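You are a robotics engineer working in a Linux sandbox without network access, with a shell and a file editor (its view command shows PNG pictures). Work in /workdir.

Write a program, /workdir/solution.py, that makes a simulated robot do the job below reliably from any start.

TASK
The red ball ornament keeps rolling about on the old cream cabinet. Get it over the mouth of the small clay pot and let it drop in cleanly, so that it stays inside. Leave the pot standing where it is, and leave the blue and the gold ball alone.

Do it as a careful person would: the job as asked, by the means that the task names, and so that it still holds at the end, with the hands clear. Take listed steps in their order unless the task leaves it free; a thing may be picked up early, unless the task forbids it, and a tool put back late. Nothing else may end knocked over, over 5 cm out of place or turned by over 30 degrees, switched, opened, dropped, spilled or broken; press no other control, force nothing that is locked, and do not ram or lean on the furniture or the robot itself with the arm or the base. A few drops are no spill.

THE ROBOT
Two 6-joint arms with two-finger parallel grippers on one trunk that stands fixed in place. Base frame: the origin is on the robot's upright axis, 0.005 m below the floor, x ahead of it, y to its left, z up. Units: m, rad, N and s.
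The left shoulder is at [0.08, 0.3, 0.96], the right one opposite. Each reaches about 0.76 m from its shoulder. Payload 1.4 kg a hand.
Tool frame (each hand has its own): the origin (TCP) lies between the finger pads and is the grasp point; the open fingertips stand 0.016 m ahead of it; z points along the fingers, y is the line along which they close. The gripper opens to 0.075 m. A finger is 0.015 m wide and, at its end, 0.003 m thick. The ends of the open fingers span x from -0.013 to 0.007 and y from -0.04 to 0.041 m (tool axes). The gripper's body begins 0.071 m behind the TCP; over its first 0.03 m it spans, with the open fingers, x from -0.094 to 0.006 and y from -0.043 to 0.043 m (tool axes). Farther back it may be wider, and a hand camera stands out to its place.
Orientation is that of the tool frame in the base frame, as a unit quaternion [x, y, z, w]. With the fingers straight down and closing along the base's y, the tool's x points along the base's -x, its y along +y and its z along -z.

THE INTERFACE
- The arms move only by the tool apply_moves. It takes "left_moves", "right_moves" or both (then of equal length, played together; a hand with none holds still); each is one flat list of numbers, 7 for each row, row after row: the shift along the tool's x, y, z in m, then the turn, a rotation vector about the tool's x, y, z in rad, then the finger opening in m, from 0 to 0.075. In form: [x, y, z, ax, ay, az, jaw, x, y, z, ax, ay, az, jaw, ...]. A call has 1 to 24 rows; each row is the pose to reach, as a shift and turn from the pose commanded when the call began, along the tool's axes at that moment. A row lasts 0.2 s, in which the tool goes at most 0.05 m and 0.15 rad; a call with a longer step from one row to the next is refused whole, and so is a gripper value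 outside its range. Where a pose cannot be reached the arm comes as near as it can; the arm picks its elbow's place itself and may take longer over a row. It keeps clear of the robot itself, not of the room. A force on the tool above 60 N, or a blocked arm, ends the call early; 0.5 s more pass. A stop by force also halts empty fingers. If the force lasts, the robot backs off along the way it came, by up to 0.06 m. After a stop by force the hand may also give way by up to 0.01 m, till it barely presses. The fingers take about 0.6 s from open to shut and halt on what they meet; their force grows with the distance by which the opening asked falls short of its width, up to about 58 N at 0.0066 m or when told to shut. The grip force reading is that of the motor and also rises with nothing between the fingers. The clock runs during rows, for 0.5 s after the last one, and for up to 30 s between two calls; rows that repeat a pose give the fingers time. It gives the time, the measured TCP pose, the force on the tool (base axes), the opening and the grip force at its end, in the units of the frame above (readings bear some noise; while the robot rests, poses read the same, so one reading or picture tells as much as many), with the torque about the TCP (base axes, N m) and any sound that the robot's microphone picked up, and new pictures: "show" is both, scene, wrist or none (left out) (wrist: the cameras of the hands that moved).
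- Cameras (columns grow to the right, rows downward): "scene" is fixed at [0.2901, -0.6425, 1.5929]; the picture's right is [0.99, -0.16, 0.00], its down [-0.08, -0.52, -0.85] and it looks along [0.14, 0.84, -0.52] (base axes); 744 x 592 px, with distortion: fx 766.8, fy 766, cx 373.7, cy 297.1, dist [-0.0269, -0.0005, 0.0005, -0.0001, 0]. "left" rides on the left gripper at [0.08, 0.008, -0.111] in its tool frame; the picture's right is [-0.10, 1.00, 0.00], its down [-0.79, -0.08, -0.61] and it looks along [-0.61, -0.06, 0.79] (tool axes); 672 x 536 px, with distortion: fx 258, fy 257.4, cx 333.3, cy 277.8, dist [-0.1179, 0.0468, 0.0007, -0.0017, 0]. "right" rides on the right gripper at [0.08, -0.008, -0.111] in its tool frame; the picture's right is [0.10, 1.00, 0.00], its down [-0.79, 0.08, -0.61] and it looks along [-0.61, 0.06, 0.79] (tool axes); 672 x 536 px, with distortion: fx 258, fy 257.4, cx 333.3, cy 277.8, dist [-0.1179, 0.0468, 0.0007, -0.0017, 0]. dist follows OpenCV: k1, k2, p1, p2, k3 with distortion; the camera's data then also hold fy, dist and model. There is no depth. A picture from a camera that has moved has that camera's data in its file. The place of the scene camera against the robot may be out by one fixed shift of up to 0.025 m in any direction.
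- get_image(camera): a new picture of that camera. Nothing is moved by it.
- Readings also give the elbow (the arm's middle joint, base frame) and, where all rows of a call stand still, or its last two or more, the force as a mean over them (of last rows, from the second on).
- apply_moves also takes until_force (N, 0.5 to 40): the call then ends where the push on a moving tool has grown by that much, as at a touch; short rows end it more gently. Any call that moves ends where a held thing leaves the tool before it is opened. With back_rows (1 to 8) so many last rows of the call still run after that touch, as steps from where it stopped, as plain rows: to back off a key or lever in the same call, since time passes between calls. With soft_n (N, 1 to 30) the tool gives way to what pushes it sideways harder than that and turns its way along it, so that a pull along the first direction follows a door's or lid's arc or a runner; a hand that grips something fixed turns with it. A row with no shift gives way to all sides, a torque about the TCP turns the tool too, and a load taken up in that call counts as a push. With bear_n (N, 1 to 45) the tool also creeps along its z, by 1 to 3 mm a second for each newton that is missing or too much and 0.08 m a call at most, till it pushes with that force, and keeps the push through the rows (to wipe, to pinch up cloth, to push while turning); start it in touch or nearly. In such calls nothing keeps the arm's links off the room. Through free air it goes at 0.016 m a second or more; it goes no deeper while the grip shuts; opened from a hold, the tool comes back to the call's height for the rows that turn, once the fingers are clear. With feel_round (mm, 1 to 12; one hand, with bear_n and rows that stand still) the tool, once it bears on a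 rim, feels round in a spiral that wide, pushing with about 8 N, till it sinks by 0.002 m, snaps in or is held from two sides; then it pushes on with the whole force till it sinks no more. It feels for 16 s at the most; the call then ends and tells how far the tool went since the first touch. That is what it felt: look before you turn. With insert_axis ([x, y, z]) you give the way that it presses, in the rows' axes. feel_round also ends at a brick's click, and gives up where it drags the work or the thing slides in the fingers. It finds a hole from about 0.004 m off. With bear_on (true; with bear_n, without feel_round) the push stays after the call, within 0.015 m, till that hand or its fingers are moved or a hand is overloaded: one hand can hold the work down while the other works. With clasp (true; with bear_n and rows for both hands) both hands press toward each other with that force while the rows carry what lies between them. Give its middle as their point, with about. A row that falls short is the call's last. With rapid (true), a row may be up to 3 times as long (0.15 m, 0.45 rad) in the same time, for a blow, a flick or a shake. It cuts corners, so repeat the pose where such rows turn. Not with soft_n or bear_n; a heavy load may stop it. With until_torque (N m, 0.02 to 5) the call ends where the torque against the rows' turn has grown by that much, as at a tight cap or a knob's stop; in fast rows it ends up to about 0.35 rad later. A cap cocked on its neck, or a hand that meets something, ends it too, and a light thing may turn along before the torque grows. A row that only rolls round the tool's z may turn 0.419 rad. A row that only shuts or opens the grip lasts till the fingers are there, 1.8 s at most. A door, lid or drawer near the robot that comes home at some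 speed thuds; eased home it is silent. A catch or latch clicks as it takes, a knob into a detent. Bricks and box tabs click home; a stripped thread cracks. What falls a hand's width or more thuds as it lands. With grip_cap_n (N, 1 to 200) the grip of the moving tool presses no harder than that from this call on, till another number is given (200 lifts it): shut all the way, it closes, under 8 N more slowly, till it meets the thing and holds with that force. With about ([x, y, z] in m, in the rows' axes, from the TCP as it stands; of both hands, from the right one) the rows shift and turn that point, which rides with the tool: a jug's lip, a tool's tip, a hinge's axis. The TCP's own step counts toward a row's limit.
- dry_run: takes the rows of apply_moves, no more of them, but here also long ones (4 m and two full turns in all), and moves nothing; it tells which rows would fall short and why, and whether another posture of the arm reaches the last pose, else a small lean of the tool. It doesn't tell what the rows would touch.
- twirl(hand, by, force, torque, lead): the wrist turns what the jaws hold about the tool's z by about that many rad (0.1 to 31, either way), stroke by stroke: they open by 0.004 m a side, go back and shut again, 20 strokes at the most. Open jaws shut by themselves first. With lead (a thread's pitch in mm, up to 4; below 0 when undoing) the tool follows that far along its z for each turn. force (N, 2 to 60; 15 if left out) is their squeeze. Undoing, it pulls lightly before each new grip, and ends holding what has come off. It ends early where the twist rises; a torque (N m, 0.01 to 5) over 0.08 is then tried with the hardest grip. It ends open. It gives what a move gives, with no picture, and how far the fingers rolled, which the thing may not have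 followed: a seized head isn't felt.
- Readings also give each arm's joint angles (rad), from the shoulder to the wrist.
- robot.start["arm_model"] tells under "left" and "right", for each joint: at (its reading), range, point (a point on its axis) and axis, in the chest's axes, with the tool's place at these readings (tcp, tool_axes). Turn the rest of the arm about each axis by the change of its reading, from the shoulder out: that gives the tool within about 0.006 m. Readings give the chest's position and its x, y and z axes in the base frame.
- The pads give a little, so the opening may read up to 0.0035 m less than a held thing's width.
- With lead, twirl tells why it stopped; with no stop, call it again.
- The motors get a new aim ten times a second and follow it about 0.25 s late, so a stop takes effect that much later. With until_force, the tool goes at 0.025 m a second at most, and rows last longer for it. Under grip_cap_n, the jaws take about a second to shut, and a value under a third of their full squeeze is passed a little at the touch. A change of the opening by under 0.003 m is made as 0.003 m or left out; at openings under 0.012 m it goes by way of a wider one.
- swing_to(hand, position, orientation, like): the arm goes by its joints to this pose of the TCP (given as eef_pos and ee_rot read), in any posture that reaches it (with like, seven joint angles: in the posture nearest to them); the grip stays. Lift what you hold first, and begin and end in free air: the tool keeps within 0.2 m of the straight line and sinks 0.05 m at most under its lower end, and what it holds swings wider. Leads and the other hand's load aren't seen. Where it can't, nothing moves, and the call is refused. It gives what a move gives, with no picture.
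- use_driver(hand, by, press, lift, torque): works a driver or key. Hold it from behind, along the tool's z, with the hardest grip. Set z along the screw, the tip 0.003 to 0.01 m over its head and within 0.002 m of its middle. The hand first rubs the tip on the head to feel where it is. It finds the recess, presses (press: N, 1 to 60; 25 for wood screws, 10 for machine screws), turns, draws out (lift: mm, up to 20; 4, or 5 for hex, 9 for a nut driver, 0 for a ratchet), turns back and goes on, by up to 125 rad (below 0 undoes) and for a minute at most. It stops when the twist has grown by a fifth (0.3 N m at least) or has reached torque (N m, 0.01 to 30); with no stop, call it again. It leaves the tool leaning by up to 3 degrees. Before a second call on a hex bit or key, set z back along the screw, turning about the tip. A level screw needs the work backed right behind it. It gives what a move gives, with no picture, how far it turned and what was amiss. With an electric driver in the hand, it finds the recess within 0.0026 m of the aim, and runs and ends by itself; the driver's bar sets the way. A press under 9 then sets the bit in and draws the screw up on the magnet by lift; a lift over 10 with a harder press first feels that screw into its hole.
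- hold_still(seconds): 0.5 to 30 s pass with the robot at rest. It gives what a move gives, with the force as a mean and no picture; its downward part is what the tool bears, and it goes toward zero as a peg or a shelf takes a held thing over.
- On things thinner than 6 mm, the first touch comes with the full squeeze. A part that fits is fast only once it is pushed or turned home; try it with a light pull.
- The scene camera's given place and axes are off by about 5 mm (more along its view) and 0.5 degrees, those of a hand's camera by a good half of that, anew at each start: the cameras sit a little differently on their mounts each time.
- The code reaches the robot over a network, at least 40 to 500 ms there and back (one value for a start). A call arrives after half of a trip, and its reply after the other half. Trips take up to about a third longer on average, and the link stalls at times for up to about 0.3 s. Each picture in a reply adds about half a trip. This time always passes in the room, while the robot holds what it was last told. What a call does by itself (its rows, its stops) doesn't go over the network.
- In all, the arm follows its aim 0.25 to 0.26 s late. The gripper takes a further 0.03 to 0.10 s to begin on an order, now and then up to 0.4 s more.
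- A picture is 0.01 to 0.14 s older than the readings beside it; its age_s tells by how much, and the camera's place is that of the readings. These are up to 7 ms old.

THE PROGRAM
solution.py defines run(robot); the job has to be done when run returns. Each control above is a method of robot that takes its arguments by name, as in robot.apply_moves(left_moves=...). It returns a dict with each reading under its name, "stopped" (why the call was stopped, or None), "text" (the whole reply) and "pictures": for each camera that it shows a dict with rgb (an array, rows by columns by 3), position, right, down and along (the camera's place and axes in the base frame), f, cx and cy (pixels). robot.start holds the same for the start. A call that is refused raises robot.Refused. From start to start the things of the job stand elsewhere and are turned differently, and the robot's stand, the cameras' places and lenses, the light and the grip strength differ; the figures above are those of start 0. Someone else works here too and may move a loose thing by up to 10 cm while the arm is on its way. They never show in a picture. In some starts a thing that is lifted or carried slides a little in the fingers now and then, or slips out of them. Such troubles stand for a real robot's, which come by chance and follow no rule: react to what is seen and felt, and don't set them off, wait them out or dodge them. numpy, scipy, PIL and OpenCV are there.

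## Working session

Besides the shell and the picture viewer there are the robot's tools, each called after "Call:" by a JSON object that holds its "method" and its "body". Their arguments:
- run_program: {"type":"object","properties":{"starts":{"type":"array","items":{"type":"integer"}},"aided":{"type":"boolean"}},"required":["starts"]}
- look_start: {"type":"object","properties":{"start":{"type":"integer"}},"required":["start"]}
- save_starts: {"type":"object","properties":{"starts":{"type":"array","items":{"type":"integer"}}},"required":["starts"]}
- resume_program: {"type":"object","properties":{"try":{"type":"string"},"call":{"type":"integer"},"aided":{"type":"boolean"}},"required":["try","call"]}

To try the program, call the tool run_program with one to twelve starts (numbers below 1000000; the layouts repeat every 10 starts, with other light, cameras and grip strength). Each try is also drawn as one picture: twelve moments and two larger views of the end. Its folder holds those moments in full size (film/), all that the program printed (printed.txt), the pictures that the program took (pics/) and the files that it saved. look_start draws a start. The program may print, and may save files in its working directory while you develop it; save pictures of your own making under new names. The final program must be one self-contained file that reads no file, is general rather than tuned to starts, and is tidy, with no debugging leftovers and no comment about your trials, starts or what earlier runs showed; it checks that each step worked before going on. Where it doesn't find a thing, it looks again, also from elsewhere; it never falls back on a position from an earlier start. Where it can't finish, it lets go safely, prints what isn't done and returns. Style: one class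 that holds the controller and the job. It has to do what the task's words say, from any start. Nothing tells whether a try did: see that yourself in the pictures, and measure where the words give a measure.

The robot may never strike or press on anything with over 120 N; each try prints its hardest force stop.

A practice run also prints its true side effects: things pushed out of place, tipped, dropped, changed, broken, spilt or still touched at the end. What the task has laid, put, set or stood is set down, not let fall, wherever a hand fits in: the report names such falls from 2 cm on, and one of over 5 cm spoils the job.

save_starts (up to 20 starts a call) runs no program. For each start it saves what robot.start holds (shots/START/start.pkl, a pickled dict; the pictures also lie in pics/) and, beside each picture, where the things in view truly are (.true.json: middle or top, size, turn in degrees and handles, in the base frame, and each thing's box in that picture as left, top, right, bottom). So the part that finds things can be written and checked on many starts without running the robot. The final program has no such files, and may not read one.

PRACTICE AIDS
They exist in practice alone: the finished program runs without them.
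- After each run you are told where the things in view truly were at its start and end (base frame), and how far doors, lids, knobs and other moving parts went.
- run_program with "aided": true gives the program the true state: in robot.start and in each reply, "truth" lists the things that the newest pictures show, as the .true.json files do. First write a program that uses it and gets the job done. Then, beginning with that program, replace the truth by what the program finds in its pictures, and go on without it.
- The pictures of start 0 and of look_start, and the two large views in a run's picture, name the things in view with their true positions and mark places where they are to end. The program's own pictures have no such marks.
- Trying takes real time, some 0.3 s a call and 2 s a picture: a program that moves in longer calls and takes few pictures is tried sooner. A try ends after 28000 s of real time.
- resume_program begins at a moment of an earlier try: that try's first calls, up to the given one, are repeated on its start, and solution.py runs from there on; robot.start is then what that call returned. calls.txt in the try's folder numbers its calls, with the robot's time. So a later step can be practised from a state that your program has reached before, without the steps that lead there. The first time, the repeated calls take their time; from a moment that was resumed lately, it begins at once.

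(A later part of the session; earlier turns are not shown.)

```bash
cd /workdir && sed -n 330,680p core.py
```

```text
            scores = self.colour_score(picture, thing, near.reshape(-1, 3), up).reshape(len(near), -1)
            centres = near[np.arange(len(near)), scores.argmax(1)]
        if scores.max() < 0.4:
            return None
        return self.fit_edges(picture, thing, centres[scores.max(1).argmax()], up)

    @staticmethod
    def edges_near(picture, thing, ring, reach):
        """Across each point of an outline, the sharpest edge at which the thing's colour ends."""
        along = unit(np.roll(ring, -1, 0) - np.roll(ring, 1, 0))
        normal = along[:, ::-1] * [1, -1]
        normal *= np.sign(dot(normal, ring - ring.mean(0)))[:, None]
        offsets = np.arange(-reach - 4, reach + 4.1, 0.5)
        lines = ring[:, None] + offsets[:, None] * normal[:, None]
        match, colour = sample(picture["match"][thing], lines), sample(picture["smooth"], lines)
        if thing == "red":
            match += ramp(sample(picture["warm"], lines), 0.1, 0.5)
        fall = (match[:, :-16] + match[:, 4:-12] - match[:, 12:-4] - match[:, 16:]) / 2
        ends = np.nan_to_num(ramp(fall, 0.15, 0.5))
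        sharp = np.nan_to_num(np.linalg.norm(colour[:, 9:-7] - colour[:, 7:-9], axis=2))
        rows, best = np.arange(len(ring)), (sharp * ends)[:, 1:-1].argmax(1) + 1
        before, peak, after = (sharp[rows, best + k] for k in (-1, 0, 1))
        found = (ends[rows, best] > 0.5) & (peak >= np.maximum(before, after)) & (peak > 3)
        offset = offsets[8:-8][best] + 0.25 * (before - after) / np.minimum(before - 2 * peak + after, -1e-6)
        return found, (ring + offset[:, None] * normal)[found], normal[found]

    def fit_edges(self, picture, thing, centre, up):
        """The centre and lean (camera axes, size 1) that put the outline on the picture's edges."""
        across = unit(np.cross(up, centre))
        lean = np.array([across, np.cross(up, across)])

        def ring(pose):
            return project(picture, self.outline(thing, pose[None, :3], unit(up + pose[3:] @ lean))[0])

        def misses(pose):
            return np.r_[dot(ring(pose)[found] - points, normals), 5 * pose[3:]]

        pose = np.r_[centre, 0, 0]
        pixels = picture["f"] * (POT_RADIUS if thing == "pot" else BALL_RADIUS) / np.linalg.norm(centre)
        for reach in (int(0.25 * pixels) + 2, int(0.1 * pixels) + 2, 3):
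            found, points, normals = self.edges_near(picture, thing, ring(pose), reach)
            if found.sum() < 12:
                return None
            slack = max(0.5, 0.012 * pixels, reach / 8)
            pose = least_squares(misses, pose, loss="cauchy", f_scale=slack, max_nfev=15,
                                 x_scale=[0.001] * 3 + [0.02] * 2).x
        error = misses(pose)
        close = np.r_[np.abs(error[:-2]) < 2 * slack, True, True]
        support = (close.sum() - 2) / len(found)
        score = self.colour_score(picture, thing, pose[None, :3], unit(up + pose[3:] @ lean))[0]
        if support < 0.35 or score < 0.45:
            return None
        slope = np.array([misses(pose + step) - error for step in 1e-6 * np.eye(5)])[:, close] / 1e-6
        noise = (1.2 / support) ** 2 * np.linalg.inv(slope @ slope.T) + np.diag([0, 0, 0, 0.01, 0.01]) ** 2
        noise[:3, :3] += 0.01 ** 2 * np.outer(pose[:3], pose[:3]) + 0.0005 ** 2 * np.eye(3)
        if thing == "pot" and np.trace(noise[:3, :3]) > 0.045 ** 2 * dot(pose[:3], pose[:3]):
            return None
        return {"pose": pose, "lean": lean, "noise": noise, "support": support,
                "sure": support > 0.55 and score > 0.6}

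    def search_places(self, thing, everywhere):
        place = self.place(thing)
        spread = 0.015 if self.known else SEARCH_SPREAD
        places = grid(np.arange(*SEARCH_X, 0.015), np.arange(*SEARCH_Y, 0.015), place[2] + spread * np.arange(-1, 2))
        return places if everywhere else places[np.linalg.norm(places - place, axis=1) < 0.14]

    def see(self, camera, picture, everywhere=False):
        """Update the estimate from a new picture."""
        self.keep_picture(camera, picture)
        if camera in SIDE and self.now[camera + "_finger_gap"] > OPEN - 0.001 and len(self.finger_views[camera]) < 4:
            self.fit_mount(camera)
        self.sort_colours(camera)
        self.loosen(self.slot["red"][:2], 0.01)
        self.loosen(self.slot["pot"][:2], 0.001)
        fits = {}
        for thing in THINGS:
            if (everywhere or thing in self.known) and (thing != "red" or self.held is None):
                fit = self.find(camera, thing, self.search_places(thing, everywhere), 0.015)
                if fit:
                    fits[thing] = fit
        for thing in sorted(fits, key=lambda name: (name == "red", -fits[name]["support"])):
            fit = fits[thing]
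            may_move = fit["sure"] or thing == "red"
            if self.fuse(camera, thing, fit, False) or (may_move and self.fuse(camera, thing, fit, True)):
                self.known.add(thing)
                self.seen.add(thing)
        if self.held is not None and camera == self.hand:
            self.see_held_ball()

    def see_held_ball(self):
        position, axes = self.pose(self.hand)
        span = np.arange(-0.04, 0.041, 0.01)
        fit = self.find(self.hand, "red", position + grid(span, [0.0], span) @ axes.T, 0.01)
        if fit and fit["sure"]:
            picture = self.pictures[self.hand]
            held = picture["offset"] + self.mount[self.hand] + picture["axes"] @ fit["pose"][:3] * self.size("red")
            if np.linalg.norm(held) < 0.05:
                self.held = held
                self.seen.add("red")

    def look(self, *cameras, everywhere=False):
        self.seen = set()
        for camera in cameras:
            self.see(camera, self.robot.get_image(camera=camera)["pictures"][camera], everywhere)

    def shows_ball_in_pot(self, camera):
        """Whether the newest picture has the ball's red where it would lie, seen through the mouth."""
        picture = self.pictures[camera]
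        position, axes = self.eye(camera)
        mouth, size = self.place("pot"), self.size("pot")

        def area(points):
            pixels = project(picture, points)
            return cv2.fillPoly(np.zeros(picture["warm"].shape, np.uint8), [np.int32(pixels)], 1) > 0

        angle = np.linspace(0, 2 * np.pi, 24)
        rim = mouth + size * (POT_RADIUS - POT_WALL) * np.c_[np.cos(angle), np.sin(angle), 0 * angle]
        ball = mouth + (BALL_RADIUS * self.size("red") - size * (POT_HEIGHT - POT_WALL)) * UP
        opening = area((rim - position) @ axes)
        disc = area(self.outline("red", ((ball - position) @ axes)[None], axes[2])[0])
        inside, wall = picture["warm"][opening & disc], picture["warm"][opening & ~disc]
        if min(len(inside), len(wall)) < 60:
            return False
        return np.percentile(inside, 70) > max(0.85, np.median(wall) + 0.3)

    # ---- Reach and clearance

    def measure_arm(self, hand):
        """Link lengths and joint ranges from the robot's own model."""
        model, chest = self.now["arm_model"][hand], np.array(self.now["chest position"])
        foot, shoulder, _, elbow, knuckle, swing, roll = np.array(model["point"]) + chest
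        axes, tcp = np.array(model["tool_axes"]).T, np.array(model["tcp"]) + chest
        wrist = roll + axes[:, 2] * dot(swing - roll, axes[:, 2])
        joints = [1, 3, 4, 5, 6]
        arm = {"base": np.r_[foot[:2], shoulder[2]], "offset": np.linalg.norm((shoulder - foot)[:2]),
               "links": np.linalg.norm(np.diff([shoulder, elbow, knuckle, wrist], axis=0), axis=1),
               "wrist": (wrist - tcp) @ axes}
        zero = np.array(model["at"])[joints] - self.posture(arm, tcp[None], axes[None])[0][0]
        arm["range"] = np.array(model["range"])[joints] - zero[:, None]
        return arm

    @staticmethod
    def posture(arm, positions, axes):
        """For tool poses: the joint angles, the reach to spare and points on the wrist and forearm."""
        upper, fore, last = arm["links"]
        wrist = positions + axes @ arm["wrist"]
        out = unit((wrist - arm["base"]) * [1, 1, 0])
        side = np.cross(UP, out)
        swing = np.clip(dot(axes[:, :, 2], side), -1, 1)
        link = unit(axes[:, :, 2] - swing[:, None] * side)
        knuckle, shoulder = wrist - last * link, arm["base"] + arm["offset"] * out
        far, high = dot(knuckle - shoulder, out), (knuckle - shoulder)[:, 2]
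        span = np.hypot(far, high)
        bend = np.arccos(np.clip((span ** 2 - upper ** 2 - fore ** 2) / (2 * upper * fore), -1, 1))
        lean = np.arctan2(far, high) - np.arctan2(fore * np.sin(bend), upper + fore * np.cos(bend))
        pitch = np.arctan2(dot(link, out), link[:, 2]) % (2 * np.pi) - lean - bend
        back = np.cross(link, side)
        roll = np.arctan2(dot(back, axes[:, :, 1]), -dot(back, axes[:, :, 0]))
        elbow = shoulder + upper * (np.sin(lean)[:, None] * out + np.cos(lean)[:, None] * UP)
        angles = np.stack([lean, bend, pitch, np.arcsin(swing), roll], 1)
        return angles, upper + fore - span, np.stack([wrist + 0.06 * back, knuckle, (knuckle + elbow) / 2], 1)

    def obstacles(self, hand, with_ball):
        """Upright cylinders: x, y, the height of the upper end, the radius and the rounding of its edge."""
        position, axes = self.pose(OTHER[hand])
        cylinders = [[*(position + axes @ [-0.04, 0, -0.08])[:2], position[2] + 0.3, 0.09, 0.0]]
        for thing in self.known:
            if thing == "pot":
                cylinders.append([*self.place(thing), POT_RADIUS * self.size(thing), 0.0])
            elif thing != "red" or with_ball:
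                radius = BALL_RADIUS * self.size(thing)
                cylinders.append([*(self.place(thing) + radius * UP), radius, radius])
                cylinders.append([*(self.place(thing) + (radius + HANGER) * UP), 0.4 * radius, 0.0])
        return cylinders

    def assess(self, hand, positions, axes, gap, with_ball=False, load=None):
        """For real tool poses: ease of reach, room (1: all that is wanted, 0: none) and the hand's spheres."""
        arm = self.arm[hand]
        angles, spare, links = self.posture(arm, *self.as_read(hand, positions, axes))
        slack = np.minimum(angles - arm["range"][:, 0], arm["range"][:, 1] - angles).min(1)
        ease = np.minimum(spare / 0.02, slack / 0.15)
        finger = np.c_[FINGER + [0, gap / 2, 0], np.zeros(len(FINGER))]
        spheres = np.vstack([finger, finger * [1, -1, 1, 1], BODY * [1, SIDE[hand], 1, 1]])
        wanted = np.minimum(0.006 + 0.16 * np.hypot(spheres[:, 0], spheres[:, 2]), 0.03)
        centres = np.concatenate([positions[:, None] + spheres[:, :3] @ axes.transpose(0, 2, 1), links], 1)
        radius, wanted = np.r_[spheres[:, 3], [0.045] * 3], np.r_[wanted, [0.03] * 3]
        room = ((centres[..., 2] - radius - self.top) / np.minimum(wanted, 0.02)).min(1)
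        if load is not None:
            centres = np.concatenate([centres, (positions + axes @ load)[:, None]], 1)
            radius, wanted = np.r_[radius, BALL_RADIUS * self.size("red")], np.r_[wanted, 0.025]
        for x, y, height, width, rounding in self.obstacles(hand, with_ball):
            beside = np.sqrt((centres[..., 0] - x) ** 2 + (centres[..., 1] - y) ** 2) - width + rounding
            above = centres[..., 2] - height + rounding
            distance = np.where((beside > 0) & (above > 0), np.sqrt(beside ** 2 + above ** 2), np.maximum(beside, above))
            room = np.minimum(room, ((distance - rounding - radius) / wanted).min(1))
        return ease, room, (centres, radius)

    def plan(self, hand, target, point, gap, stand_off, steepness):
        """The best way to bring a point of the hand to a target.

        The hand comes from the stand-off along a line between its fingers: from
        behind them at steepness 0, from above at steepness 1."""
        toward = target - self.arm[hand]["base"]

        def rate(choices):
            swing, tilt, roll, steep = choices.T
            axes = attitude(np.arctan2(toward[1], toward[0]) + swing, tilt, roll)
            across, steep = axes[:, :, 1], np.clip(steep, min(steepness), max(steepness))
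            out = unit(steep[:, None] * (UP - across * across[:, 2:]) - (1 - steep[:, None]) * axes[:, :, 2])
            positions = target - axes @ point
            cost = (0.5 * swing ** 2 + 0.3 * roll ** 2 + 0.5 * (tilt - 0.55) ** 2 + 6 * across[:, 2] ** 2
                    + 0.2 * (steep - 0.5) ** 2)
            ease, room, (centres, radius) = self.assess(hand, positions, axes, gap)
            # What stands behind and beside the work is not mapped: keep to the robot's side of the target.
            beyond = (centres[..., 0] + radius).max(1) - max(target[0] + 0.03, 0.66)
            aside = (np.abs(centres[..., 1]) + radius).max(1) - max(abs(target[1]) + 0.07, 0.4)
            cost += 20 * (np.maximum(beyond, 0) + np.maximum(aside, 0))
            for part in (0.2, 0.5, 1.0):
                passing = self.assess(hand, positions + part * stand_off * out, axes, gap)
                ease, room = np.minimum((ease, room), passing[:2])
            cost += 1.5 * (1 - np.minimum(ease, 1)) ** 2 + 6 * (1 - np.minimum(room, 1)) ** 2
            lack = np.maximum(0.15 - ease, 0) + np.maximum(0.15 - room, 0)
            return cost + 100 * (lack + (lack > 0)), lack, axes, out

        steps = np.array([0.2, 0.1, 0.3, 0.5])
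        choices = grid(np.arange(-1.2, 1.3, 0.2), np.arange(0.2, 1.6, 0.1), np.arange(-1.2, 1.3, 0.3), steepness)
        for part in (0.5, 0.3, 0.15, 0.08, 0.04):
            best = choices[np.argsort(rate(choices)[0])[:8]]
            choices = (best[:, None] + part * steps * grid(*[[-1, 0, 1]] * 4)).reshape(-1, 4)
        cost, lack, axes, out = rate(choices)
        best = cost.argmin()
        return Approach(cost[best], lack[best] == 0, point, axes[best], out[best])

    def plan_grasp(self, hand, ball, point=FULL_GRIP):
        return self.plan(hand, ball, point, OPEN, STAND_OFF, (0.0, 0.8))

    def release_point(self):
        """Where the ball's middle is let go: its underside in the mouth, the fingers over the rim."""
        return self.place("pot") + 0.022 * UP

    def plan_drop(self, hand):
        point = FULL_GRIP if self.held is None else self.held
        return self.plan(hand, self.release_point() + 0.005 * UP, point, 0.065, 0.03, (1.0,))

    # ---- Moving

    def play(self, paths, show=False, **options):
        """Run the hands along paths of poses as they are read. False if a call was cut short."""
        count = max(len(positions) for positions, _ in paths.values()) + 1
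        before = {hand: self.reading(hand) for hand in paths}
        for first in range(0, count, 24):
            moves = {}
            for hand, (positions, axes) in paths.items():
                origin, frame = self.command[hand]
                rows = np.minimum(np.arange(first, min(first + 24, count)), len(positions) - 1)
                moves[hand + "_moves"] = np.c_[
                    (positions[rows] - origin) @ frame, turn_between(frame, axes[rows]),
                    np.full(len(rows), self.jaw[hand])].ravel().tolist()
                self.command[hand] = positions[rows[-1]], axes[rows[-1]]
            reply = self.robot.apply_moves(show="wrist" if show and first + 24 >= count else "none", **moves, **options)
            self.now.update(reply)
            cut_short = reply["stopped"] or "out of reach" in reply["text"]
            if cut_short:
                break
        for hand, (origin, frame) in before.items():
            position, axes = self.reading(hand)
            if cut_short or np.linalg.norm(position - self.command[hand][0]) > 0.04:
                self.command[hand] = position, axes
            travel = np.linalg.norm(position - origin) + 0.2 * np.linalg.norm(turn_between(frame, axes))
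            self.loosen(self.slot[hand], np.repeat([0.012, 0.03], 3) * np.sqrt(travel + 0.003))
        self.seen = set()
        for camera, picture in (reply.get("pictures") or {}).items():
            self.see(camera, picture)
        return not cut_short

    def shift(self, offset, axes=None, show=True, **options):
        """Move the working hand slowly by an offset, and turn it to the real axes if they are given."""
        position, frame = self.command[self.hand]
        turn = np.eye(3) if axes is None else self.pose(self.hand)[1].T @ axes
        path = interpolate([(position, frame), (position + offset, frame @ turn)], 0.008)
        return self.play({self.hand: path}, show, **options)

    def set_jaw(self, opening, show=False, **options):
        self.jaw[self.hand] = opening
        return self.shift(np.zeros(3), show=show, **options)

    def travel(self, hand, position, axes, show=False):
        """Go to a real pose by the short way that keeps best clear of everything."""
        load = self.held if hand == self.hand else None
        gap = max(self.jaw[hand], self.now[hand + "_finger_gap"])
        ends = [self.corrected(hand, *self.command[hand]), (position, axes)]
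        detours = [[(p + rise * UP + back * unit((self.arm[hand]["base"] - p) * [1, 1, 0]), r)
                    for rise in (0, 0.03, 0.06, 0.09, 0.13) for back in (0, 0.05)] for p, r in ends]
        best, least = None, np.inf
        for vias in itertools.product(*detours):
            way = [ends[0], *vias, ends[1]]
            positions, frames = interpolate([ends[0]] + way, 0.012)
            ease, room, _ = self.assess(hand, positions, frames, gap, load is None, load)
            if ease.min() < min(ease[0], 0.1) - 0.05 or room.min() < min(room[0], 0.3) - 0.1:
                continue
            steps = np.linalg.norm(np.diff(positions, axis=0), axis=1)
            cost = np.sum(steps + 0.3 * (1 - np.minimum(room[1:], 1)) ** 2)
            if cost < least:
                best, least = way, cost
        if best is None:
            return False
        way = [self.as_read(hand, *pose) for pose in best]
        return self.play({hand: interpolate(way, 0.03 if load is None else 0.016)}, show)

    def station(self, hand, pose):
        x, y, height, heading, tilt = pose
        return np.array([x, SIDE[hand] * y, self.top + height]), attitude(SIDE[hand] * heading, tilt)

    def go_to_station(self, hand, pose):
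        position, axes = self.station(hand, pose)
        return np.linalg.norm(position - self.pose(hand)[0]) < 0.03 or self.travel(hand, position, axes)

    def raise_hands(self):
        """Draw both hands back from the cabinet's edge and lift them to look over the top."""
        paths = {}
        for hand in SIDE:
            position, axes = self.command[hand]
            back = np.array([PARKED[0], position[1], position[2] + 0.015])
            way = [(position, axes), (back, axes), self.station(hand, RAISED), self.station(hand, LOOKOUTS[0])]
            paths[hand] = interpolate(way, 0.03)
        return self.play(paths)

    # ---- The job

    def ball_on_top(self):
        """Whether the newest pictures showed the ball, and outside the pot."""
        apart = np.linalg.norm((self.place("red") - self.place("pot"))[:2])
        return "red" in self.seen and "pot" in self.known and apart > 0.7 * POT_RADIUS

    def ball_at_rest(self, camera):
        """Watch the ball until it has stopped rolling. False if it is out of this camera's sight."""
        last = None
        for _ in range(15):
            self.look(camera, everywhere=True)
            if not self.ball_on_top():
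                return False
            if last is not None and np.linalg.norm(self.place("red") - last) < 0.002:
                break
            last = self.place("red")
            self.robot.hold_still(seconds=0.5)
        return True

    def search(self):
        """Find the ball and the pot again, from one lookout after another."""
        for pose, hand in itertools.product(LOOKOUTS, (self.hand, OTHER[self.hand])):
            if self.go_to_station(OTHER[hand], PARKED) and self.go_to_station(hand, pose):
```

```bash
cd /workdir && sed -n 680,1100p core.py; cat dev/wrap.py; cat dev/tr.sh
```

```text
            if self.go_to_station(OTHER[hand], PARKED) and self.go_to_station(hand, pose):
                if self.ball_at_rest(hand) or self.ball_at_rest("scene"):
                    return True
        return False

    def choose_grasp(self):
        """Choose the hand and its approach; a hand that cannot reach the pot has to pass the ball on."""
        ball = self.place("red")
        drop = {hand: self.plan_drop(hand) for hand in SIDE}
        for point in (FULL_GRIP, EDGE_GRIP):
            grasp = {hand: self.plan_grasp(hand, ball, point) for hand in SIDE}
            cost = {hand: grasp[hand].cost + min(drop[hand].cost, drop[OTHER[hand]].cost + 4)
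                    + np.linalg.norm(self.pose(hand)[0] - ball) for hand in SIDE if grasp[hand].fits}
            if cost and any(approach.fits for approach in drop.values()):
                self.hand = min(cost, key=cost.get)
                return grasp[self.hand]
        return None

    def gap_to(self, target, point):
        """From a point of the working hand to a target, in base axes."""
        position, axes = self.pose(self.hand)
        return target - position - axes @ point

    def close_in(self, grasp):
        """Bring the open fingers round the ball in shrinking steps. False if the ball or the room is gone."""
        ball = self.place("red")
        stand_offs = [0.06, 0.04, 0.022, 0.01, 0.002]
        step = self.gap_to(ball, grasp.point) + stand_offs[0] * grasp.out
        for count in range(14):
            if not self.shift(step, grasp.axes if stand_offs[0] > 0.03 else None) or "red" not in self.seen:
                return False
            goal = self.place("red") - grasp.axes @ grasp.point
            room = self.assess(self.hand, goal[None], grasp.axes[None], OPEN)[1][0]
            if room < 0.05 or np.linalg.norm((self.place("red") - ball)[:2]) > 0.015:
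                return False
            error = self.gap_to(self.place("red"), grasp.point)
            if np.all(np.abs(error @ grasp.axes + [0, 0, 0.002]) < GRIP_TOLERANCE * max(1, count / 8)):
                return True
            if len(stand_offs) > 1 and abs(error @ grasp.axes[:, 1]) < 0.005:
                stand_offs.pop(0)
            # Small steps are cut back, since joints that stick overshoot when they come free.
            step = (error + stand_offs[0] * grasp.out) * (1 if len(stand_offs) > 1 else 0.7)
        return False

    def holding(self):
        """Whether the ball is still between the fingers; if not, they open again."""
        gap, width = self.now[self.hand + "_finger_gap"], 2 * BALL_RADIUS * self.size("red")
        if self.held is not None and (gap > 0.75 * width or (gap > 0.004 and "red" in self.seen)):
            return True
        self.held = None
        self.set_jaw(OPEN)
        return False

    def free_spots(self):
        """Places for the ball between the things, and so surely on the top, but clear of them all."""
        ball = self.place("red")
        others = np.array([[*self.place(thing)[:2], ball[2]] for thing in self.known - {"red"}])
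        ends = [(a + b) / 2 for a, b in itertools.combinations_with_replacement(others, 2)]
        spots = [ball + part * (end - ball) for end in ends for part in (0.15, 0.3, 0.5, 0.75)]
        return [spot for spot in spots if np.linalg.norm(others - spot, axis=1).min() > 0.11]

    def draw_nearer(self):
        """Slide the barely held ball over the top to a spot where it is easier to grip."""
        ball, (position, axes) = self.place("red"), self.pose(self.hand)
        best, least = ball, np.inf
        for spot in self.free_spots():
            path = interpolate([(position, axes)] * 2 + [(position + spot - ball, axes)], 0.01)
            ease, room, _ = self.assess(self.hand, *path, OPEN, load=self.held)
            if ease.min() > min(ease[0], 0.2) - 0.05 and room.min() > min(room[0], 0.3) - 0.05:
                cost = min(self.plan_grasp(hand, spot).cost for hand in SIDE) + 10 * np.linalg.norm(spot - ball)
                if cost < least:
                    best, least = spot, cost
        for spot in np.linspace(ball, best, 2 + int(np.linalg.norm(best - ball) / 0.025))[1:]:
            if not self.shift(self.gap_to(spot + 0.002 * UP, self.held)) or not self.holding():
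                return
            self.state[self.slot["red"][:2]] = spot[:2]
        self.shift(self.gap_to(best, self.held))

    def pick_up(self, grasp):
        """Grip the ball and lift it off the top. Otherwise the open hand backs off again."""
        ball = self.place("red")
        start = ball - grasp.axes @ grasp.point + STAND_OFF * grasp.out
        if not (self.go_to_station(OTHER[self.hand], PARKED) and self.travel(self.hand, start, grasp.axes, show=True)):
            return False
        if "red" not in self.seen or np.linalg.norm((self.place("red") - ball)[:2]) > 0.02:
            return False
        if self.close_in(grasp):
            self.held = grasp.point
            self.set_jaw(0.0, show=True, grip_cap_n=GRIP_FORCE)
            if self.holding() and grasp.point is EDGE_GRIP:
                self.draw_nearer()
            elif self.held is not None and np.linalg.norm(self.held - FULL_GRIP) < 0.012:
                self.shift(0.04 * grasp.out)
                if self.holding():
                    return True
        rise = max(start[2] - self.pose(self.hand)[0][2], 0)
        self.let_go(rise * grasp.out / grasp.out[2])
        return False

    def carry_to_pot(self, axes):
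        """Hold the ball over the mouth and lower it there. False if the pot or the ball has moved."""
        pot = self.place("pot")
        if not self.travel(self.hand, self.release_point() + 0.035 * UP - axes @ self.held, axes, show=True):
            return False
        heights = [0.02, 0.009, 0.002]
        for count in range(12):
            if not self.holding() or "pot" not in self.seen or np.linalg.norm(self.place("pot") - pot) > 0.02:
                return False
            error = self.gap_to(self.release_point(), self.held)
            aside, slack = np.linalg.norm(error[:2]), max(1, count / 6)
            if aside < 0.004 * slack and abs(error[2]) < 0.007 * slack:
                return True
            if len(heights) > 1 and aside < 0.006 * slack and -error[2] < heights[0] + 0.008:
                heights.pop(0)
            if not self.shift((error + heights[0] * UP) * (1 if len(heights) > 1 else 0.7)):
                return False
        return False

    def let_go(self, out):
        """Open a little so that the ball leaves without a push, then draw away."""
        if self.held is not None:
            self.held = None
            self.set_jaw(min(self.now[self.hand + "_finger_gap"] + 0.014, OPEN))
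            self.robot.hold_still(seconds=0.5)
        self.shift(out, show=False)
        self.jaw[self.hand] = OPEN

    def look_for_pot(self):
        """With the ball in the hand, find the pot again."""
        for pose in (None, *LOOKOUTS):
            if pose is None or self.go_to_station(self.hand, pose):
                self.look(self.hand, "scene", everywhere=True)
            if not self.holding() or "pot" in self.seen:
                return "pot" in self.seen
        return False

    def deliver(self):
        """Carry the ball to the pot and let it drop. False if it was not let go there."""
        for _ in range(4):
            drop = self.plan_drop(self.hand)
            if not drop.fits:
                break
            if self.carry_to_pot(drop.axes):
                self.let_go(0.03 * UP)
                return True
            if not self.holding() or not ("pot" in self.seen or self.look_for_pot()) or self.held is None:
                break
        return False

    def set_down(self):
        """Put the ball on a free spot, if possible one that both hands reach."""
        spots = self.free_spots() + [self.place("red")]
        spots.sort(key=lambda spot: max(np.linalg.norm(spot - arm["base"]) for arm in self.arm.values()))
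        for spot in spots:
            _, fits, point, axes, out = self.plan_grasp(self.hand, spot, self.held)
            if fits and self.travel(self.hand, spot - axes @ point + 0.04 * out, axes, show=True):
                for height in (0.015, 0.005, 0.0):
                    if self.holding():
                        self.shift(self.gap_to(spot + height * out, self.held))
                self.let_go(STAND_OFF * out)
                self.state[self.slot["red"][:2]] = spot[:2]
            if self.held is None or not self.holding():
                return

    def viewpoints(self, hand):
        """Poses from which the hand's camera looks steeply into the pot, the best first."""
        mouth, picture = self.place("pot"), self.pictures[hand]
        out = unit((mouth - self.arm[hand]["base"]) * [1, 1, 0])
        slope, swing, tilt, roll = np.radians(
            grid([46, 52, 58, 65], np.arange(-45, 46, 15), np.arange(15, 96, 5), np.arange(-90, 91, 30))).T
        sight = np.cos(slope)[:, None] * out - np.sin(slope)[:, None] * UP
        axes = attitude(np.arctan2(out[1], out[0]) + swing, tilt, roll)
        positions = mouth - 0.2 * sight - axes @ picture["offset"]
        u, v = project(picture, np.einsum("ni,nij->nj", sight, axes @ picture["axes"])).T
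        in_view = (np.abs(u - picture["cx"]) < picture["cx"] - 70) & (v > 60) & (v < picture["cy"] - 70)
        ease, room, _ = self.assess(hand, positions, axes, OPEN)
        cost = np.linalg.norm(turn_between(self.pose(hand)[1], axes), axis=1) - 3 * slope
        fine = np.flatnonzero(in_view & (ease > 0.3) & (room > 1) & (positions[:, 0] < max(mouth[0], 0.6)))
        return [(positions[i], axes[i]) for i in fine[np.argsort(cost[fine])]]

    def ball_in_pot(self):
        """Look into the pot with either hand, and with the scene camera."""
        for hand in (self.hand, OTHER[self.hand]):
            poses = self.viewpoints(hand)[:3]
            if poses and self.go_to_station(OTHER[hand], PARKED):
                if any(self.travel(hand, *pose, show=True) for pose in poses) and self.shows_ball_in_pot(hand):
                    return True
            self.look("scene", everywhere=True)
            if self.ball_on_top():
                return False
            if self.shows_ball_in_pot("scene"):
                return True
        return False

    def work(self):
        """Do the job. Returns what is not done, or None."""
        self.see("scene", self.now["pictures"]["scene"], everywhere=True)
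        self.raise_hands()
        self.look(*SIDE, everywhere=True)
        found = self.ball_on_top()
        for _ in range(10):
            if not found and not self.search():
                if "pot" not in self.known:
                    return "the clay pot was not found"
                return None if self.ball_in_pot() else "the red ball was seen neither on the cabinet nor in the pot"
            grasp = self.choose_grasp()
            if grasp is None:
                return "no hand can safely reach both the red ball and the pot"
            if self.pick_up(grasp):
                if self.deliver() and self.ball_in_pot():
                    return None
                if self.held is not None:
                    self.set_down()
                if self.held is not None:
                    return "the red ball could be brought neither to the pot nor back down"
            found = self.ball_at_rest(self.hand)
        return "the red ball got away at every attempt"

    def run(self):
        try:
            trouble = self.work()
        except self.robot.Refused as refusal:
            trouble = f"the robot refused a move ({refusal})"
            self.command = {hand: self.reading(hand) for hand in SIDE}
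        if self.held is not None:
            self.set_down()
        for hand in SIDE:
            self.go_to_station(hand, PARKED)
        print(f"Not done: {trouble}." if trouble else "Done: the red ball lies in the clay pot.")


def run(robot):
    BallIntoPot(robot).run()


# ---- development recorder
import pickle, time, traceback
_out = []
_ARM = {'left': {'at': [-0.00454, 0.13928, 0.0, 2.06664, 0.93742, 1.57656, -0.00524], 'range': [[-2.58309, 3.01942], [-1.53589, 2.05949], [0.0, 0.0], [0.03491, 3.05433], [-1.53589, 1.53589], [0.03491, 3.10669], [-2.05949, 2.05949]], 'point': [[0.06, 0.3, -0.0409], [0.08, 0.3001, 0.0], [0.08, 0.3001, 0.0], [0.1167, 0.3002, 0.2614], [0.3495, 0.3013, 0.1644], [0.3889, 0.3015, 0.0903], [0.3493, 0.3015, 0.0551]], 'axis': [[0.0, 0.0, -1.0], [-0.0045, 1.0, 0.0], [0.0, 0.0, 0.0], [-0.0045, 1.0, 0.0], [-0.0045, 1.0, 0.0], [1.0, 0.0045, -0.0017], [0.0017, -0.0057, 1.0]], 'slides': [False, False, False, False, False, False, False], 'tcp': [0.3051, 0.3023, -0.0758], 'tool_axes': [[-1.0, 0.0007, 0.0017], [0.0007, 1.0, 0.0057], [-0.0017, 0.0057, -1.0]]}, 'right': {'at': [-0.00384, 0.13823, 0.0, 2.06612, 0.93515, 1.56451, -0.00384], 'range': [[-2.58309, 3.01942], [-1.53589, 2.05949], [0.0, 0.0], [0.03491, 3.05433], [-1.53589, 1.53589], [0.03491, 3.10669], [-2.05949, 2.05949]], 'point': [[0.06, -0.3, -0.0409], [0.08, -0.3001, 0.0], [0.08, -0.3001, 0.0], [0.1164, -0.3002, 0.2615], [0.3493, -0.3011, 0.1648], [0.389, -0.3013, 0.0909], [0.3496, -0.3009, 0.0555]], 'axis': [[0.0, 0.0, 1.0], [0.0039, 1.0, 0.0], [0.0, 0.0, 0.0], [0.0039, 1.0, 0.0], [0.0039, 1.0, 0.0], [-1.0, 0.0039, -0.0021], [0.0021, 0.0062, -1.0]], 'slides': [False, False, False, False, False, False, False], 'tcp': [0.3059, -0.3001, -0.0756], 'tool_axes': [[-1.0, 0.0001, -0.0021], [0.0001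, 1.0, 0.0062], [0.0021, 0.0062, -1.0]]}}
def _fmt(v):
    if isinstance(v, np.ndarray):
        if v.shape == (3, 3):
            z = v[:, 2]
            return f"<head {np.degrees(np.arctan2(z[1], z[0])):.0f} tilt {np.degrees(np.arccos(-z[2])):.0f} side {np.degrees(np.arcsin(v[2, 1])):.0f}>"
        return str(np.round(v, 4).tolist())
    if isinstance(v, (float, np.floating)): return f"{v:.3f}"
    if isinstance(v, tuple): return "(" + ", ".join(map(_fmt, v)) + ")"
    if isinstance(v, dict): return "{..}"
    return str(v)
class _Rec:
    def __init__(self, robot):
        self.r = robot; self.start = robot.start; self.Refused = robot.Refused; self.log = [("start", {}, robot.start)]
    def __getattr__(self, name):
        def call(**kw):
            rep = getattr(self.r, name)(**kw); self.log.append((name, kw, rep))
            extra = [l for l in rep["text"].split("\n") if not l.startswith(("time", "left_", "right_", "chest", "taken", "left joints", "right joints"))]
            if rep.get("stopped") or extra: _out.append(f"    !! {name} {rep.get('stopped')} {extra}"[:300])
            return rep
        return call
def _trace(name):
    f = getattr(BallIntoPot, name)
    def g(self, *a, **k):
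        t = time.process_time(); r = f(self, *a, **k)
        s = f"{self.now['time']:5.1f} #{len(self.robot.log) - 1} {name}({', '.join(map(_fmt, a))}) -> {_fmt(r)}"
        if name == "see":
            s = "    " + s + " " + " ".join(f"{t_}{np.round(self.place(t_)[:2], 3).tolist()}" for t_ in THINGS if t_ in self.seen) + f" top {self.top:.4f} size {self.size('red'):.3f} {self.size('pot'):.3f}"
            if a[0] == self.hand:
                s += f" held {np.round(1000 * self.held, 1)} derr {np.round(1000 * self.gap_to(self.release_point(), self.held), 1)} gap {self.now[self.hand + '_finger_gap']}" if self.held is not None else f" gerr {np.round(1000 * self.gap_to(self.place('red'), FULL_GRIP), 1)}"
        _out.append(s + f" [{time.process_time() - t:.1f}s]")
        return r
    setattr(BallIntoPot, name, g)
for _n in "see travel plan_grasp plan_drop choose_grasp close_in pick_up carry_to_pot deliver set_down draw_nearer search ball_at_rest ball_in_pot shows_ball_in_pot look_for_pot".split():
    if hasattr(BallIntoPot, _n): _trace(_n)
def run(robot):
    if "arm_model" not in robot.start or len(robot.start.get("pictures") or {}) < 3:
        robot.start["arm_model"] = _ARM
        robot.start["pictures"] = {c: robot.get_image(camera=c)["pictures"][c] for c in ("scene", "left", "right")}
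    rec = _Rec(robot)
    try:
        BallIntoPot(rec).run()
    finally:
        open("trace.txt", "w").write("\n".join(_out) + "\n")
        pickle.dump(rec.log, open("log.pkl", "wb"))
grep -v -e 'plan_' -e 'joints allow' /workdir/runs/$1/trace.txt | sed -e 's/ top [0-9.]* size [0-9. ]*/ /; s/, {..}//; s/-> None//; s/blue\[[^]]*\]/B/; s/gold\[[^]]*\]/G/; s/ \[[0-9.]*s\]$//; s/  */ /g' | cut -c1-150
```

View /workdir/pics/ov.png

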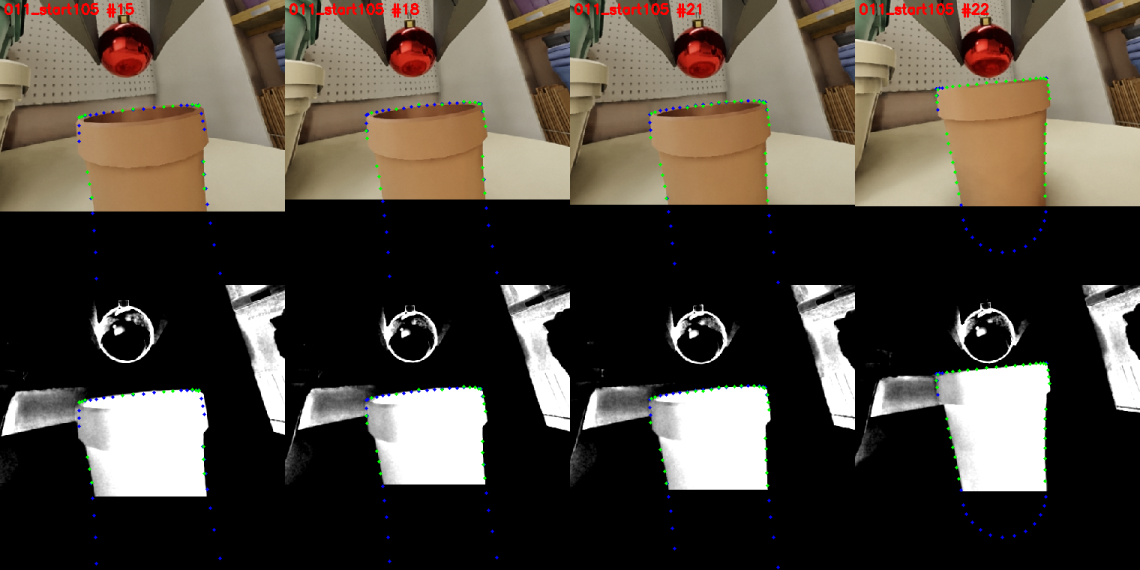

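```bash
cd /workdir && ls runs | tail -30; sh dev/tr.sh 011_start105 | tail -45; echo; sh dev/tr.sh 011_start112 | tail -70
```

```text
003_start4
003_start5
003_start7
003_start8
003_start9
006_start1
007_start0
008_start0
009_start1
009_start17
009_start2
009_start3
009_start4
009_start5
009_start6
009_start8
009_start9
010_start3
011_start100
011_start101
011_start102
011_start103
011_start104
011_start105
011_start106
011_start107
011_start108
011_start109
011_start112
011_start122
 0.0 #0 see(scene) pot[0.678, 0.002] B G red[0.495, 0.194]
 4.1 #2 see(left, True) pot[0.681, -0.012] B red[0.5, 0.177] gerr [ 140.5 -24.8 -206.3]
 4.1 #3 see(right, True) pot[0.685, -0.008] B G red[0.504, 0.18]
 4.1 #3 choose_grasp() -> (0.000, True, [-0.004, 0.0, 0.003], <head -15 tilt 32 side 0>, [-0.2648, 0.0715, 0.9617])
 8.1 #4 travel(right, [0.27, -0.3, 0.9399], <head 0 tilt 0 side 0>) -> True
 10.5 #5 see(left) B red[0.503, 0.18] gerr [ 25. -1.9 -76.2]
 10.5 #5 travel(left, [0.4766, 0.1875, 1.0078], <head -15 tilt 32 side 0>) -> True
 12.0 #6 see(left) B red[0.503, 0.18] gerr [ 11.8 -1.6 -63.9]
 13.7 #7 see(left) B red[0.503, 0.181] gerr [ 9. -2.1 -39. ]
 15.2 #8 see(left) B red[0.503, 0.181] gerr [ 5.6 -1.2 -21.7]
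 16.5 #9 see(left) B red[0.502, 0.181] gerr [ 1.6 -0.9 -9.6]
 17.5 #10 see(left) B red[0.503, 0.181] gerr [ 1.6 -1. -4.2]
 18.6 #11 see(left) B red[0.503, 0.181] gerr [ 1.1 -0.9 -3.2]
 19.7 #12 see(left) B red[0.503, 0.18] gerr [ 0.6 -1.2 -2.5]
 19.7 #12 close_in((0.000, True, [-0.004, 0.0, 0.003], <head -15 tilt 32 side 0>, [-0.2648, 0.0715, 0.9617])) -> True
 23.1 #13 see(left) B red[0.503, 0.18] held [-2. -0.2 3.2] derr [ 180.8 -189.9 83.6] gap 0.0484
 24.9 #14 see(left) B red[0.503, 0.181] held [-1.3 -0.2 2.9] derr [ 195.2 -193.8 60.1] gap 0.0484
 24.9 #14 pick_up((0.000, True, [-0.004, 0.0, 0.003], <head -15 tilt 32 side 0>, [-0.2648, 0.0715, 0.9617])) -> True
 30.2 #15 see(left) red[0.503, 0.181] held [-1.3 -0.1 3. ] derr [ -0.6 -2.8 -40.8] gap 0.0484
 30.2 #15 travel(left, [0.6806, -0.0063, 1.0463], <head -27 tilt 71 side 0>) -> True
 30.2 #15 carry_to_pot(<head -27 tilt 71 side 0>) -> False
 30.2 #16 see(left, True) red[0.503, 0.181] held [-1.3 -0. 2.9] derr [ -0.5 -2.9 -40.8] gap 0.0484
 30.2 #17 see(scene, True) pot[0.683, -0.008] B G red[0.503, 0.18]
 30.2 #17 look_for_pot() -> True
 32.2 #18 see(left) red[0.503, 0.18] held [-1.4 -0.1 3.1] derr [ -0.8 -3.2 -41. ] gap 0.0484
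 32.2 #18 travel(left, [0.6802, -0.0069, 1.0463], <head -27 tilt 71 side 0>) -> True
 32.2 #18 carry_to_pot(<head -27 tilt 71 side 0>) -> False
 32.2 #19 see(left, True) pot[0.682, -0.009] red[0.503, 0.18] held [-1.1 -0. 2.6] derr [ -5.3 -3.3 -32.1] gap 0.0484
 32.2 #20 see(scene, True) pot[0.682, -0.009] B G red[0.503, 0.18]
 32.2 #20 look_for_pot() -> True
 34.2 #21 see(left) pot[0.682, -0.009] red[0.502, 0.18] held [-1.1 -0.1 2.5] derr [ -3. -0.7 -28.9] gap 0.0484
 34.2 #21 travel(left, [0.6796, -0.0078, 1.0472], <head -27 tilt 72 side 0>) -> True
 35.5 #22 see(left) pot[0.682, -0.009] red[0.502, 0.18] held [-1. -0. 2.4] derr [ 0.4 -0.8 -10.1] gap 0.0484
 36.5 #23 see(left) pot[0.68, -0.009] red[0.502, 0.179] held [-1. -0. 2.4] derr [-1.5 1.4 -8.9] gap 0.0484
 37.7 #24 see(left) pot[0.681, -0.009] red[0.502, 0.179] held [-1. 0. 2.4] derr [ 0.7 0.5 -6.7] gap 0.0484
 37.7 #24 carry_to_pot(<head -27 tilt 72 side 0>) -> True
 41.6 #27 deliver() -> True
 46.2 #28 see(left) pot[0.68, -0.01] G gerr [-166.6 237.2 -178.3]
 46.2 #28 travel(left, [0.661, -0.0538, 1.1207], <head -11 tilt 80 side 80>) -> True
 46.2 #28 shows_ball_in_pot(left) -> True
 46.2 #28 ball_in_pot() -> True
 52.6 #30 travel(left, [0.27, 0.3, 0.9427], <head 0 tilt 0 side 0>) -> True

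 0.0 #0 see(scene) pot[0.503, 0.143] B G red[0.62, 0.148]
 3.5 #2 see(left, True) pot[0.496, 0.134] B G gerr [ 245.9 -61.9 -235.6]
 3.5 #3 see(right, True) pot[0.496, 0.13] B G red[0.611, 0.133]
 3.5 #3 choose_grasp() -> (2.940, True, [-0.004, 0.0, 0.003], <head -36 tilt 35 side -8>, [-0.375, 0.3048, 0.8755])
 7.4 #4 travel(right, [0.27, -0.3, 0.9305], <head 0 tilt 0 side 0>) -> True
 10.6 #5 see(left) pot[0.495, 0.129] G red[0.609, 0.132] gerr [ 32.5 -25.9 -73.5]
 10.6 #5 travel(left, [0.5746, 0.1612, 0.9916], <head -36 tilt 35 side -8>) -> True
 12.3 #6 see(left) G red[0.608, 0.13] gerr [ 19.3 -20.6 -48.6]
 13.8 #7 see(left) red[0.607, 0.129] gerr [ 12.6 -17.4 -33.8]
 14.8 #8 see(left) red[0.608, 0.13] gerr [ 15.9 -8.2 -30.8]
 16.1 #9 see(left) red[0.607, 0.13] gerr [ 10. -6.9 -25.9]
 17.5 #10 see(left) red[0.607, 0.13] gerr [ 2.1 -4.3 -14.2]
 18.8 #11 see(left) red[0.608, 0.13] gerr [ 2.4 -1.9 -4.8]
 19.8 #12 see(left) red[0.61, 0.129] gerr [ 5.1 -2. -1.1]
 20.9 #13 see(left) red[0.608, 0.129] gerr [-1.4 -0.3 0.3]
 20.9 #13 close_in((2.940, True, [-0.004, 0.0, 0.003], <head -36 tilt 35 side -8>, [-0.375, 0.3048, 0.8755])) -> True
 23.7 #14 see(left) red[0.608, 0.129] held [-2.3 0.4 0.5] derr [-112. -2.2 85.9] gap 0.0496
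 25.8 #15 see(left) red[0.608, 0.129] held [-1.9 0.7 -0.1] derr [-98.2 -11.9 63.1] gap 0.0496
 25.8 #15 pick_up((2.940, True, [-0.004, 0.0, 0.003], <head -36 tilt 35 side -8>, [-0.375, 0.3048, 0.8755])) -> True
 25.8 #15 travel(left, [0.4937, 0.129, 1.0395], <head -21 tilt 33 side 0>) -> False
 25.8 #15 carry_to_pot(<head -21 tilt 33 side 0>) -> False
 25.8 #16 see(left, True) red[0.608, 0.129] held [-1.9 0.7 -0.1] derr [-98.2 -11.9 63. ] gap 0.0496
 25.8 #17 see(scene, True) pot[0.496, 0.13] B G red[0.608, 0.129]
 25.8 #17 look_for_pot() -> True
 25.8 #17 travel(left, [0.4946, 0.1295, 1.0394], <head -21 tilt 33 side 0>) -> False
 25.8 #17 carry_to_pot(<head -21 tilt 33 side 0>) -> False
 25.8 #17 travel(left, [0.4946, 0.1295, 1.0394], <head -21 tilt 33 side 0>) -> False
 25.8 #17 carry_to_pot(<head -21 tilt 33 side 0>) -> False
 25.8 #17 travel(left, [0.4946, 0.1295, 1.0394], <head -21 tilt 33 side 0>) -> False
 25.8 #17 carry_to_pot(<head -21 tilt 33 side 0>) -> False
 25.8 #17 deliver() -> False
 31.4 #18 see(left) G red[0.606, 0.129] held [-3.1 0.4 1.2] derr [-84.3 126.7 42.3] gap 0.0496
 31.4 #18 travel(left, [0.5835, 0.0046, 0.9532], <head -13 tilt 47 side 0>) -> True
 33.3 #19 see(left) G red[0.606, 0.13] held [-1.4 0.5 -0.4] derr [-95. 124.8 72.7] gap 0.0496
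 34.5 #20 see(left) G red[0.606, 0.13] held [-2.1 0.5 0.3] derr [-105.6 127.3 81.7] gap 0.0496
 35.6 #21 see(left) G red[0.606, 0.13] held [-2.4 0.5 0.2] derr [-106.7 127.9 83.2] gap 0.0496
 40.6 #24 set_down() 
 40.6 #25 see(left, True) G red[0.612, 0.003] gerr [ 39.2 -7.3 -55.5]
 40.6 #27 see(left, True) G red[0.613, 0.003] gerr [ 39.3 -7.4 -55.4]
 40.6 #27 ball_at_rest(left) -> True
 40.6 #27 choose_grasp() -> (0.099, True, [-0.004, 0.0, 0.003], <head -12 tilt 50 side -1>, [-0.4126, 0.0981, 0.9056])
 44.0 #28 see(left) G red[0.612, 0.002] gerr [ 35.8 -8.8 -62.6]
 44.0 #28 travel(left, [0.5727, 0.0118, 0.9938], <head -12 tilt 50 side -1>) -> True
 45.3 #29 see(left) G red[0.612, 0.002] gerr [ 24.2 -5.3 -68.9]
 47.1 #30 see(left) G red[0.612, 0.003] gerr [ 18.8 -2. -43.4]
 48.8 #31 see(left) G red[0.612, 0.003] gerr [ 9.6 -0.5 -21.8]
 50.0 #32 see(left) G red[0.616, 0.002] gerr [ 6.2 -3.4 -11.7]
 51.3 #33 see(left) G red[0.614, 0.004] gerr [ 2.5 -1.4 1.1]
 51.3 #33 close_in((0.099, True, [-0.004, 0.0, 0.003], <head -12 tilt 50 side -1>, [-0.4126, 0.0981, 0.9056])) -> True
 54.1 #34 see(left) G red[0.613, 0.004] held [-2.5 0.2 -0.2] derr [-112.3 126.2 86.4] gap 0.0498
 56.2 #35 see(left) G red[0.613, 0.004] held [-2.3 0.1 -0.4] derr [-98.9 119.5 65. ] gap 0.0498
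 56.2 #35 pick_up((0.099, True, [-0.004, 0.0, 0.003], <head -12 tilt 50 side -1>, [-0.4126, 0.0981, 0.9056])) -> True
 60.1 #36 see(left) pot[0.497, 0.133] G red[0.615, 0.004] held [-1.9 0.3 -0.8] derr [ -8. 7.3 -30. ] gap 0.0498
 60.1 #36 travel(left, [0.4961, 0.1315, 1.0372], <head -21 tilt 41 side 0>) -> True
 61.4 #37 see(left) pot[0.497, 0.133] G red[0.616, 0.004] held [-1.9 0.3 -0.9] derr [ 2.9 -0.5 -19.9] gap 0.0498
 62.7 #38 see(left) pot[0.497, 0.132] G red[0.616, 0.004] held [-2.2 0.2 -0.7] derr [ 1. -1.6 -10.7] gap 0.0498
 63.8 #39 see(left) pot[0.497, 0.132] G red[0.616, 0.004] held [-1.8 0.3 -0.9] derr [-0.2 -0.5 -8.3] gap 0.0498
 64.8 #40 see(left) pot[0.497, 0.132] G red[0.616, 0.004] held [-2.1 0.3 -0.6] derr [-0.3 -1.1 -2.2] gap 0.0498
 64.8 #40 carry_to_pot(<head -21 tilt 41 side 0>) -> True
 68.7 #43 deliver() -> True
 70.8 #44 see(left) pot[0.498, 0.133] G red[0.502, 0.129] gerr [ -6.3 9. -188.9]
 70.8 #44 travel(left, [0.5032, 0.121, 1.1044], <head -21 tilt 40 side 0>) -> True
 70.8 #44 shows_ball_in_pot(left) -> True
 70.8 #44 ball_in_pot() -> True
 74.5 #45 travel(left, [0.27, 0.3, 0.9291], <head 0 tilt 0 side 0>) -> True
```

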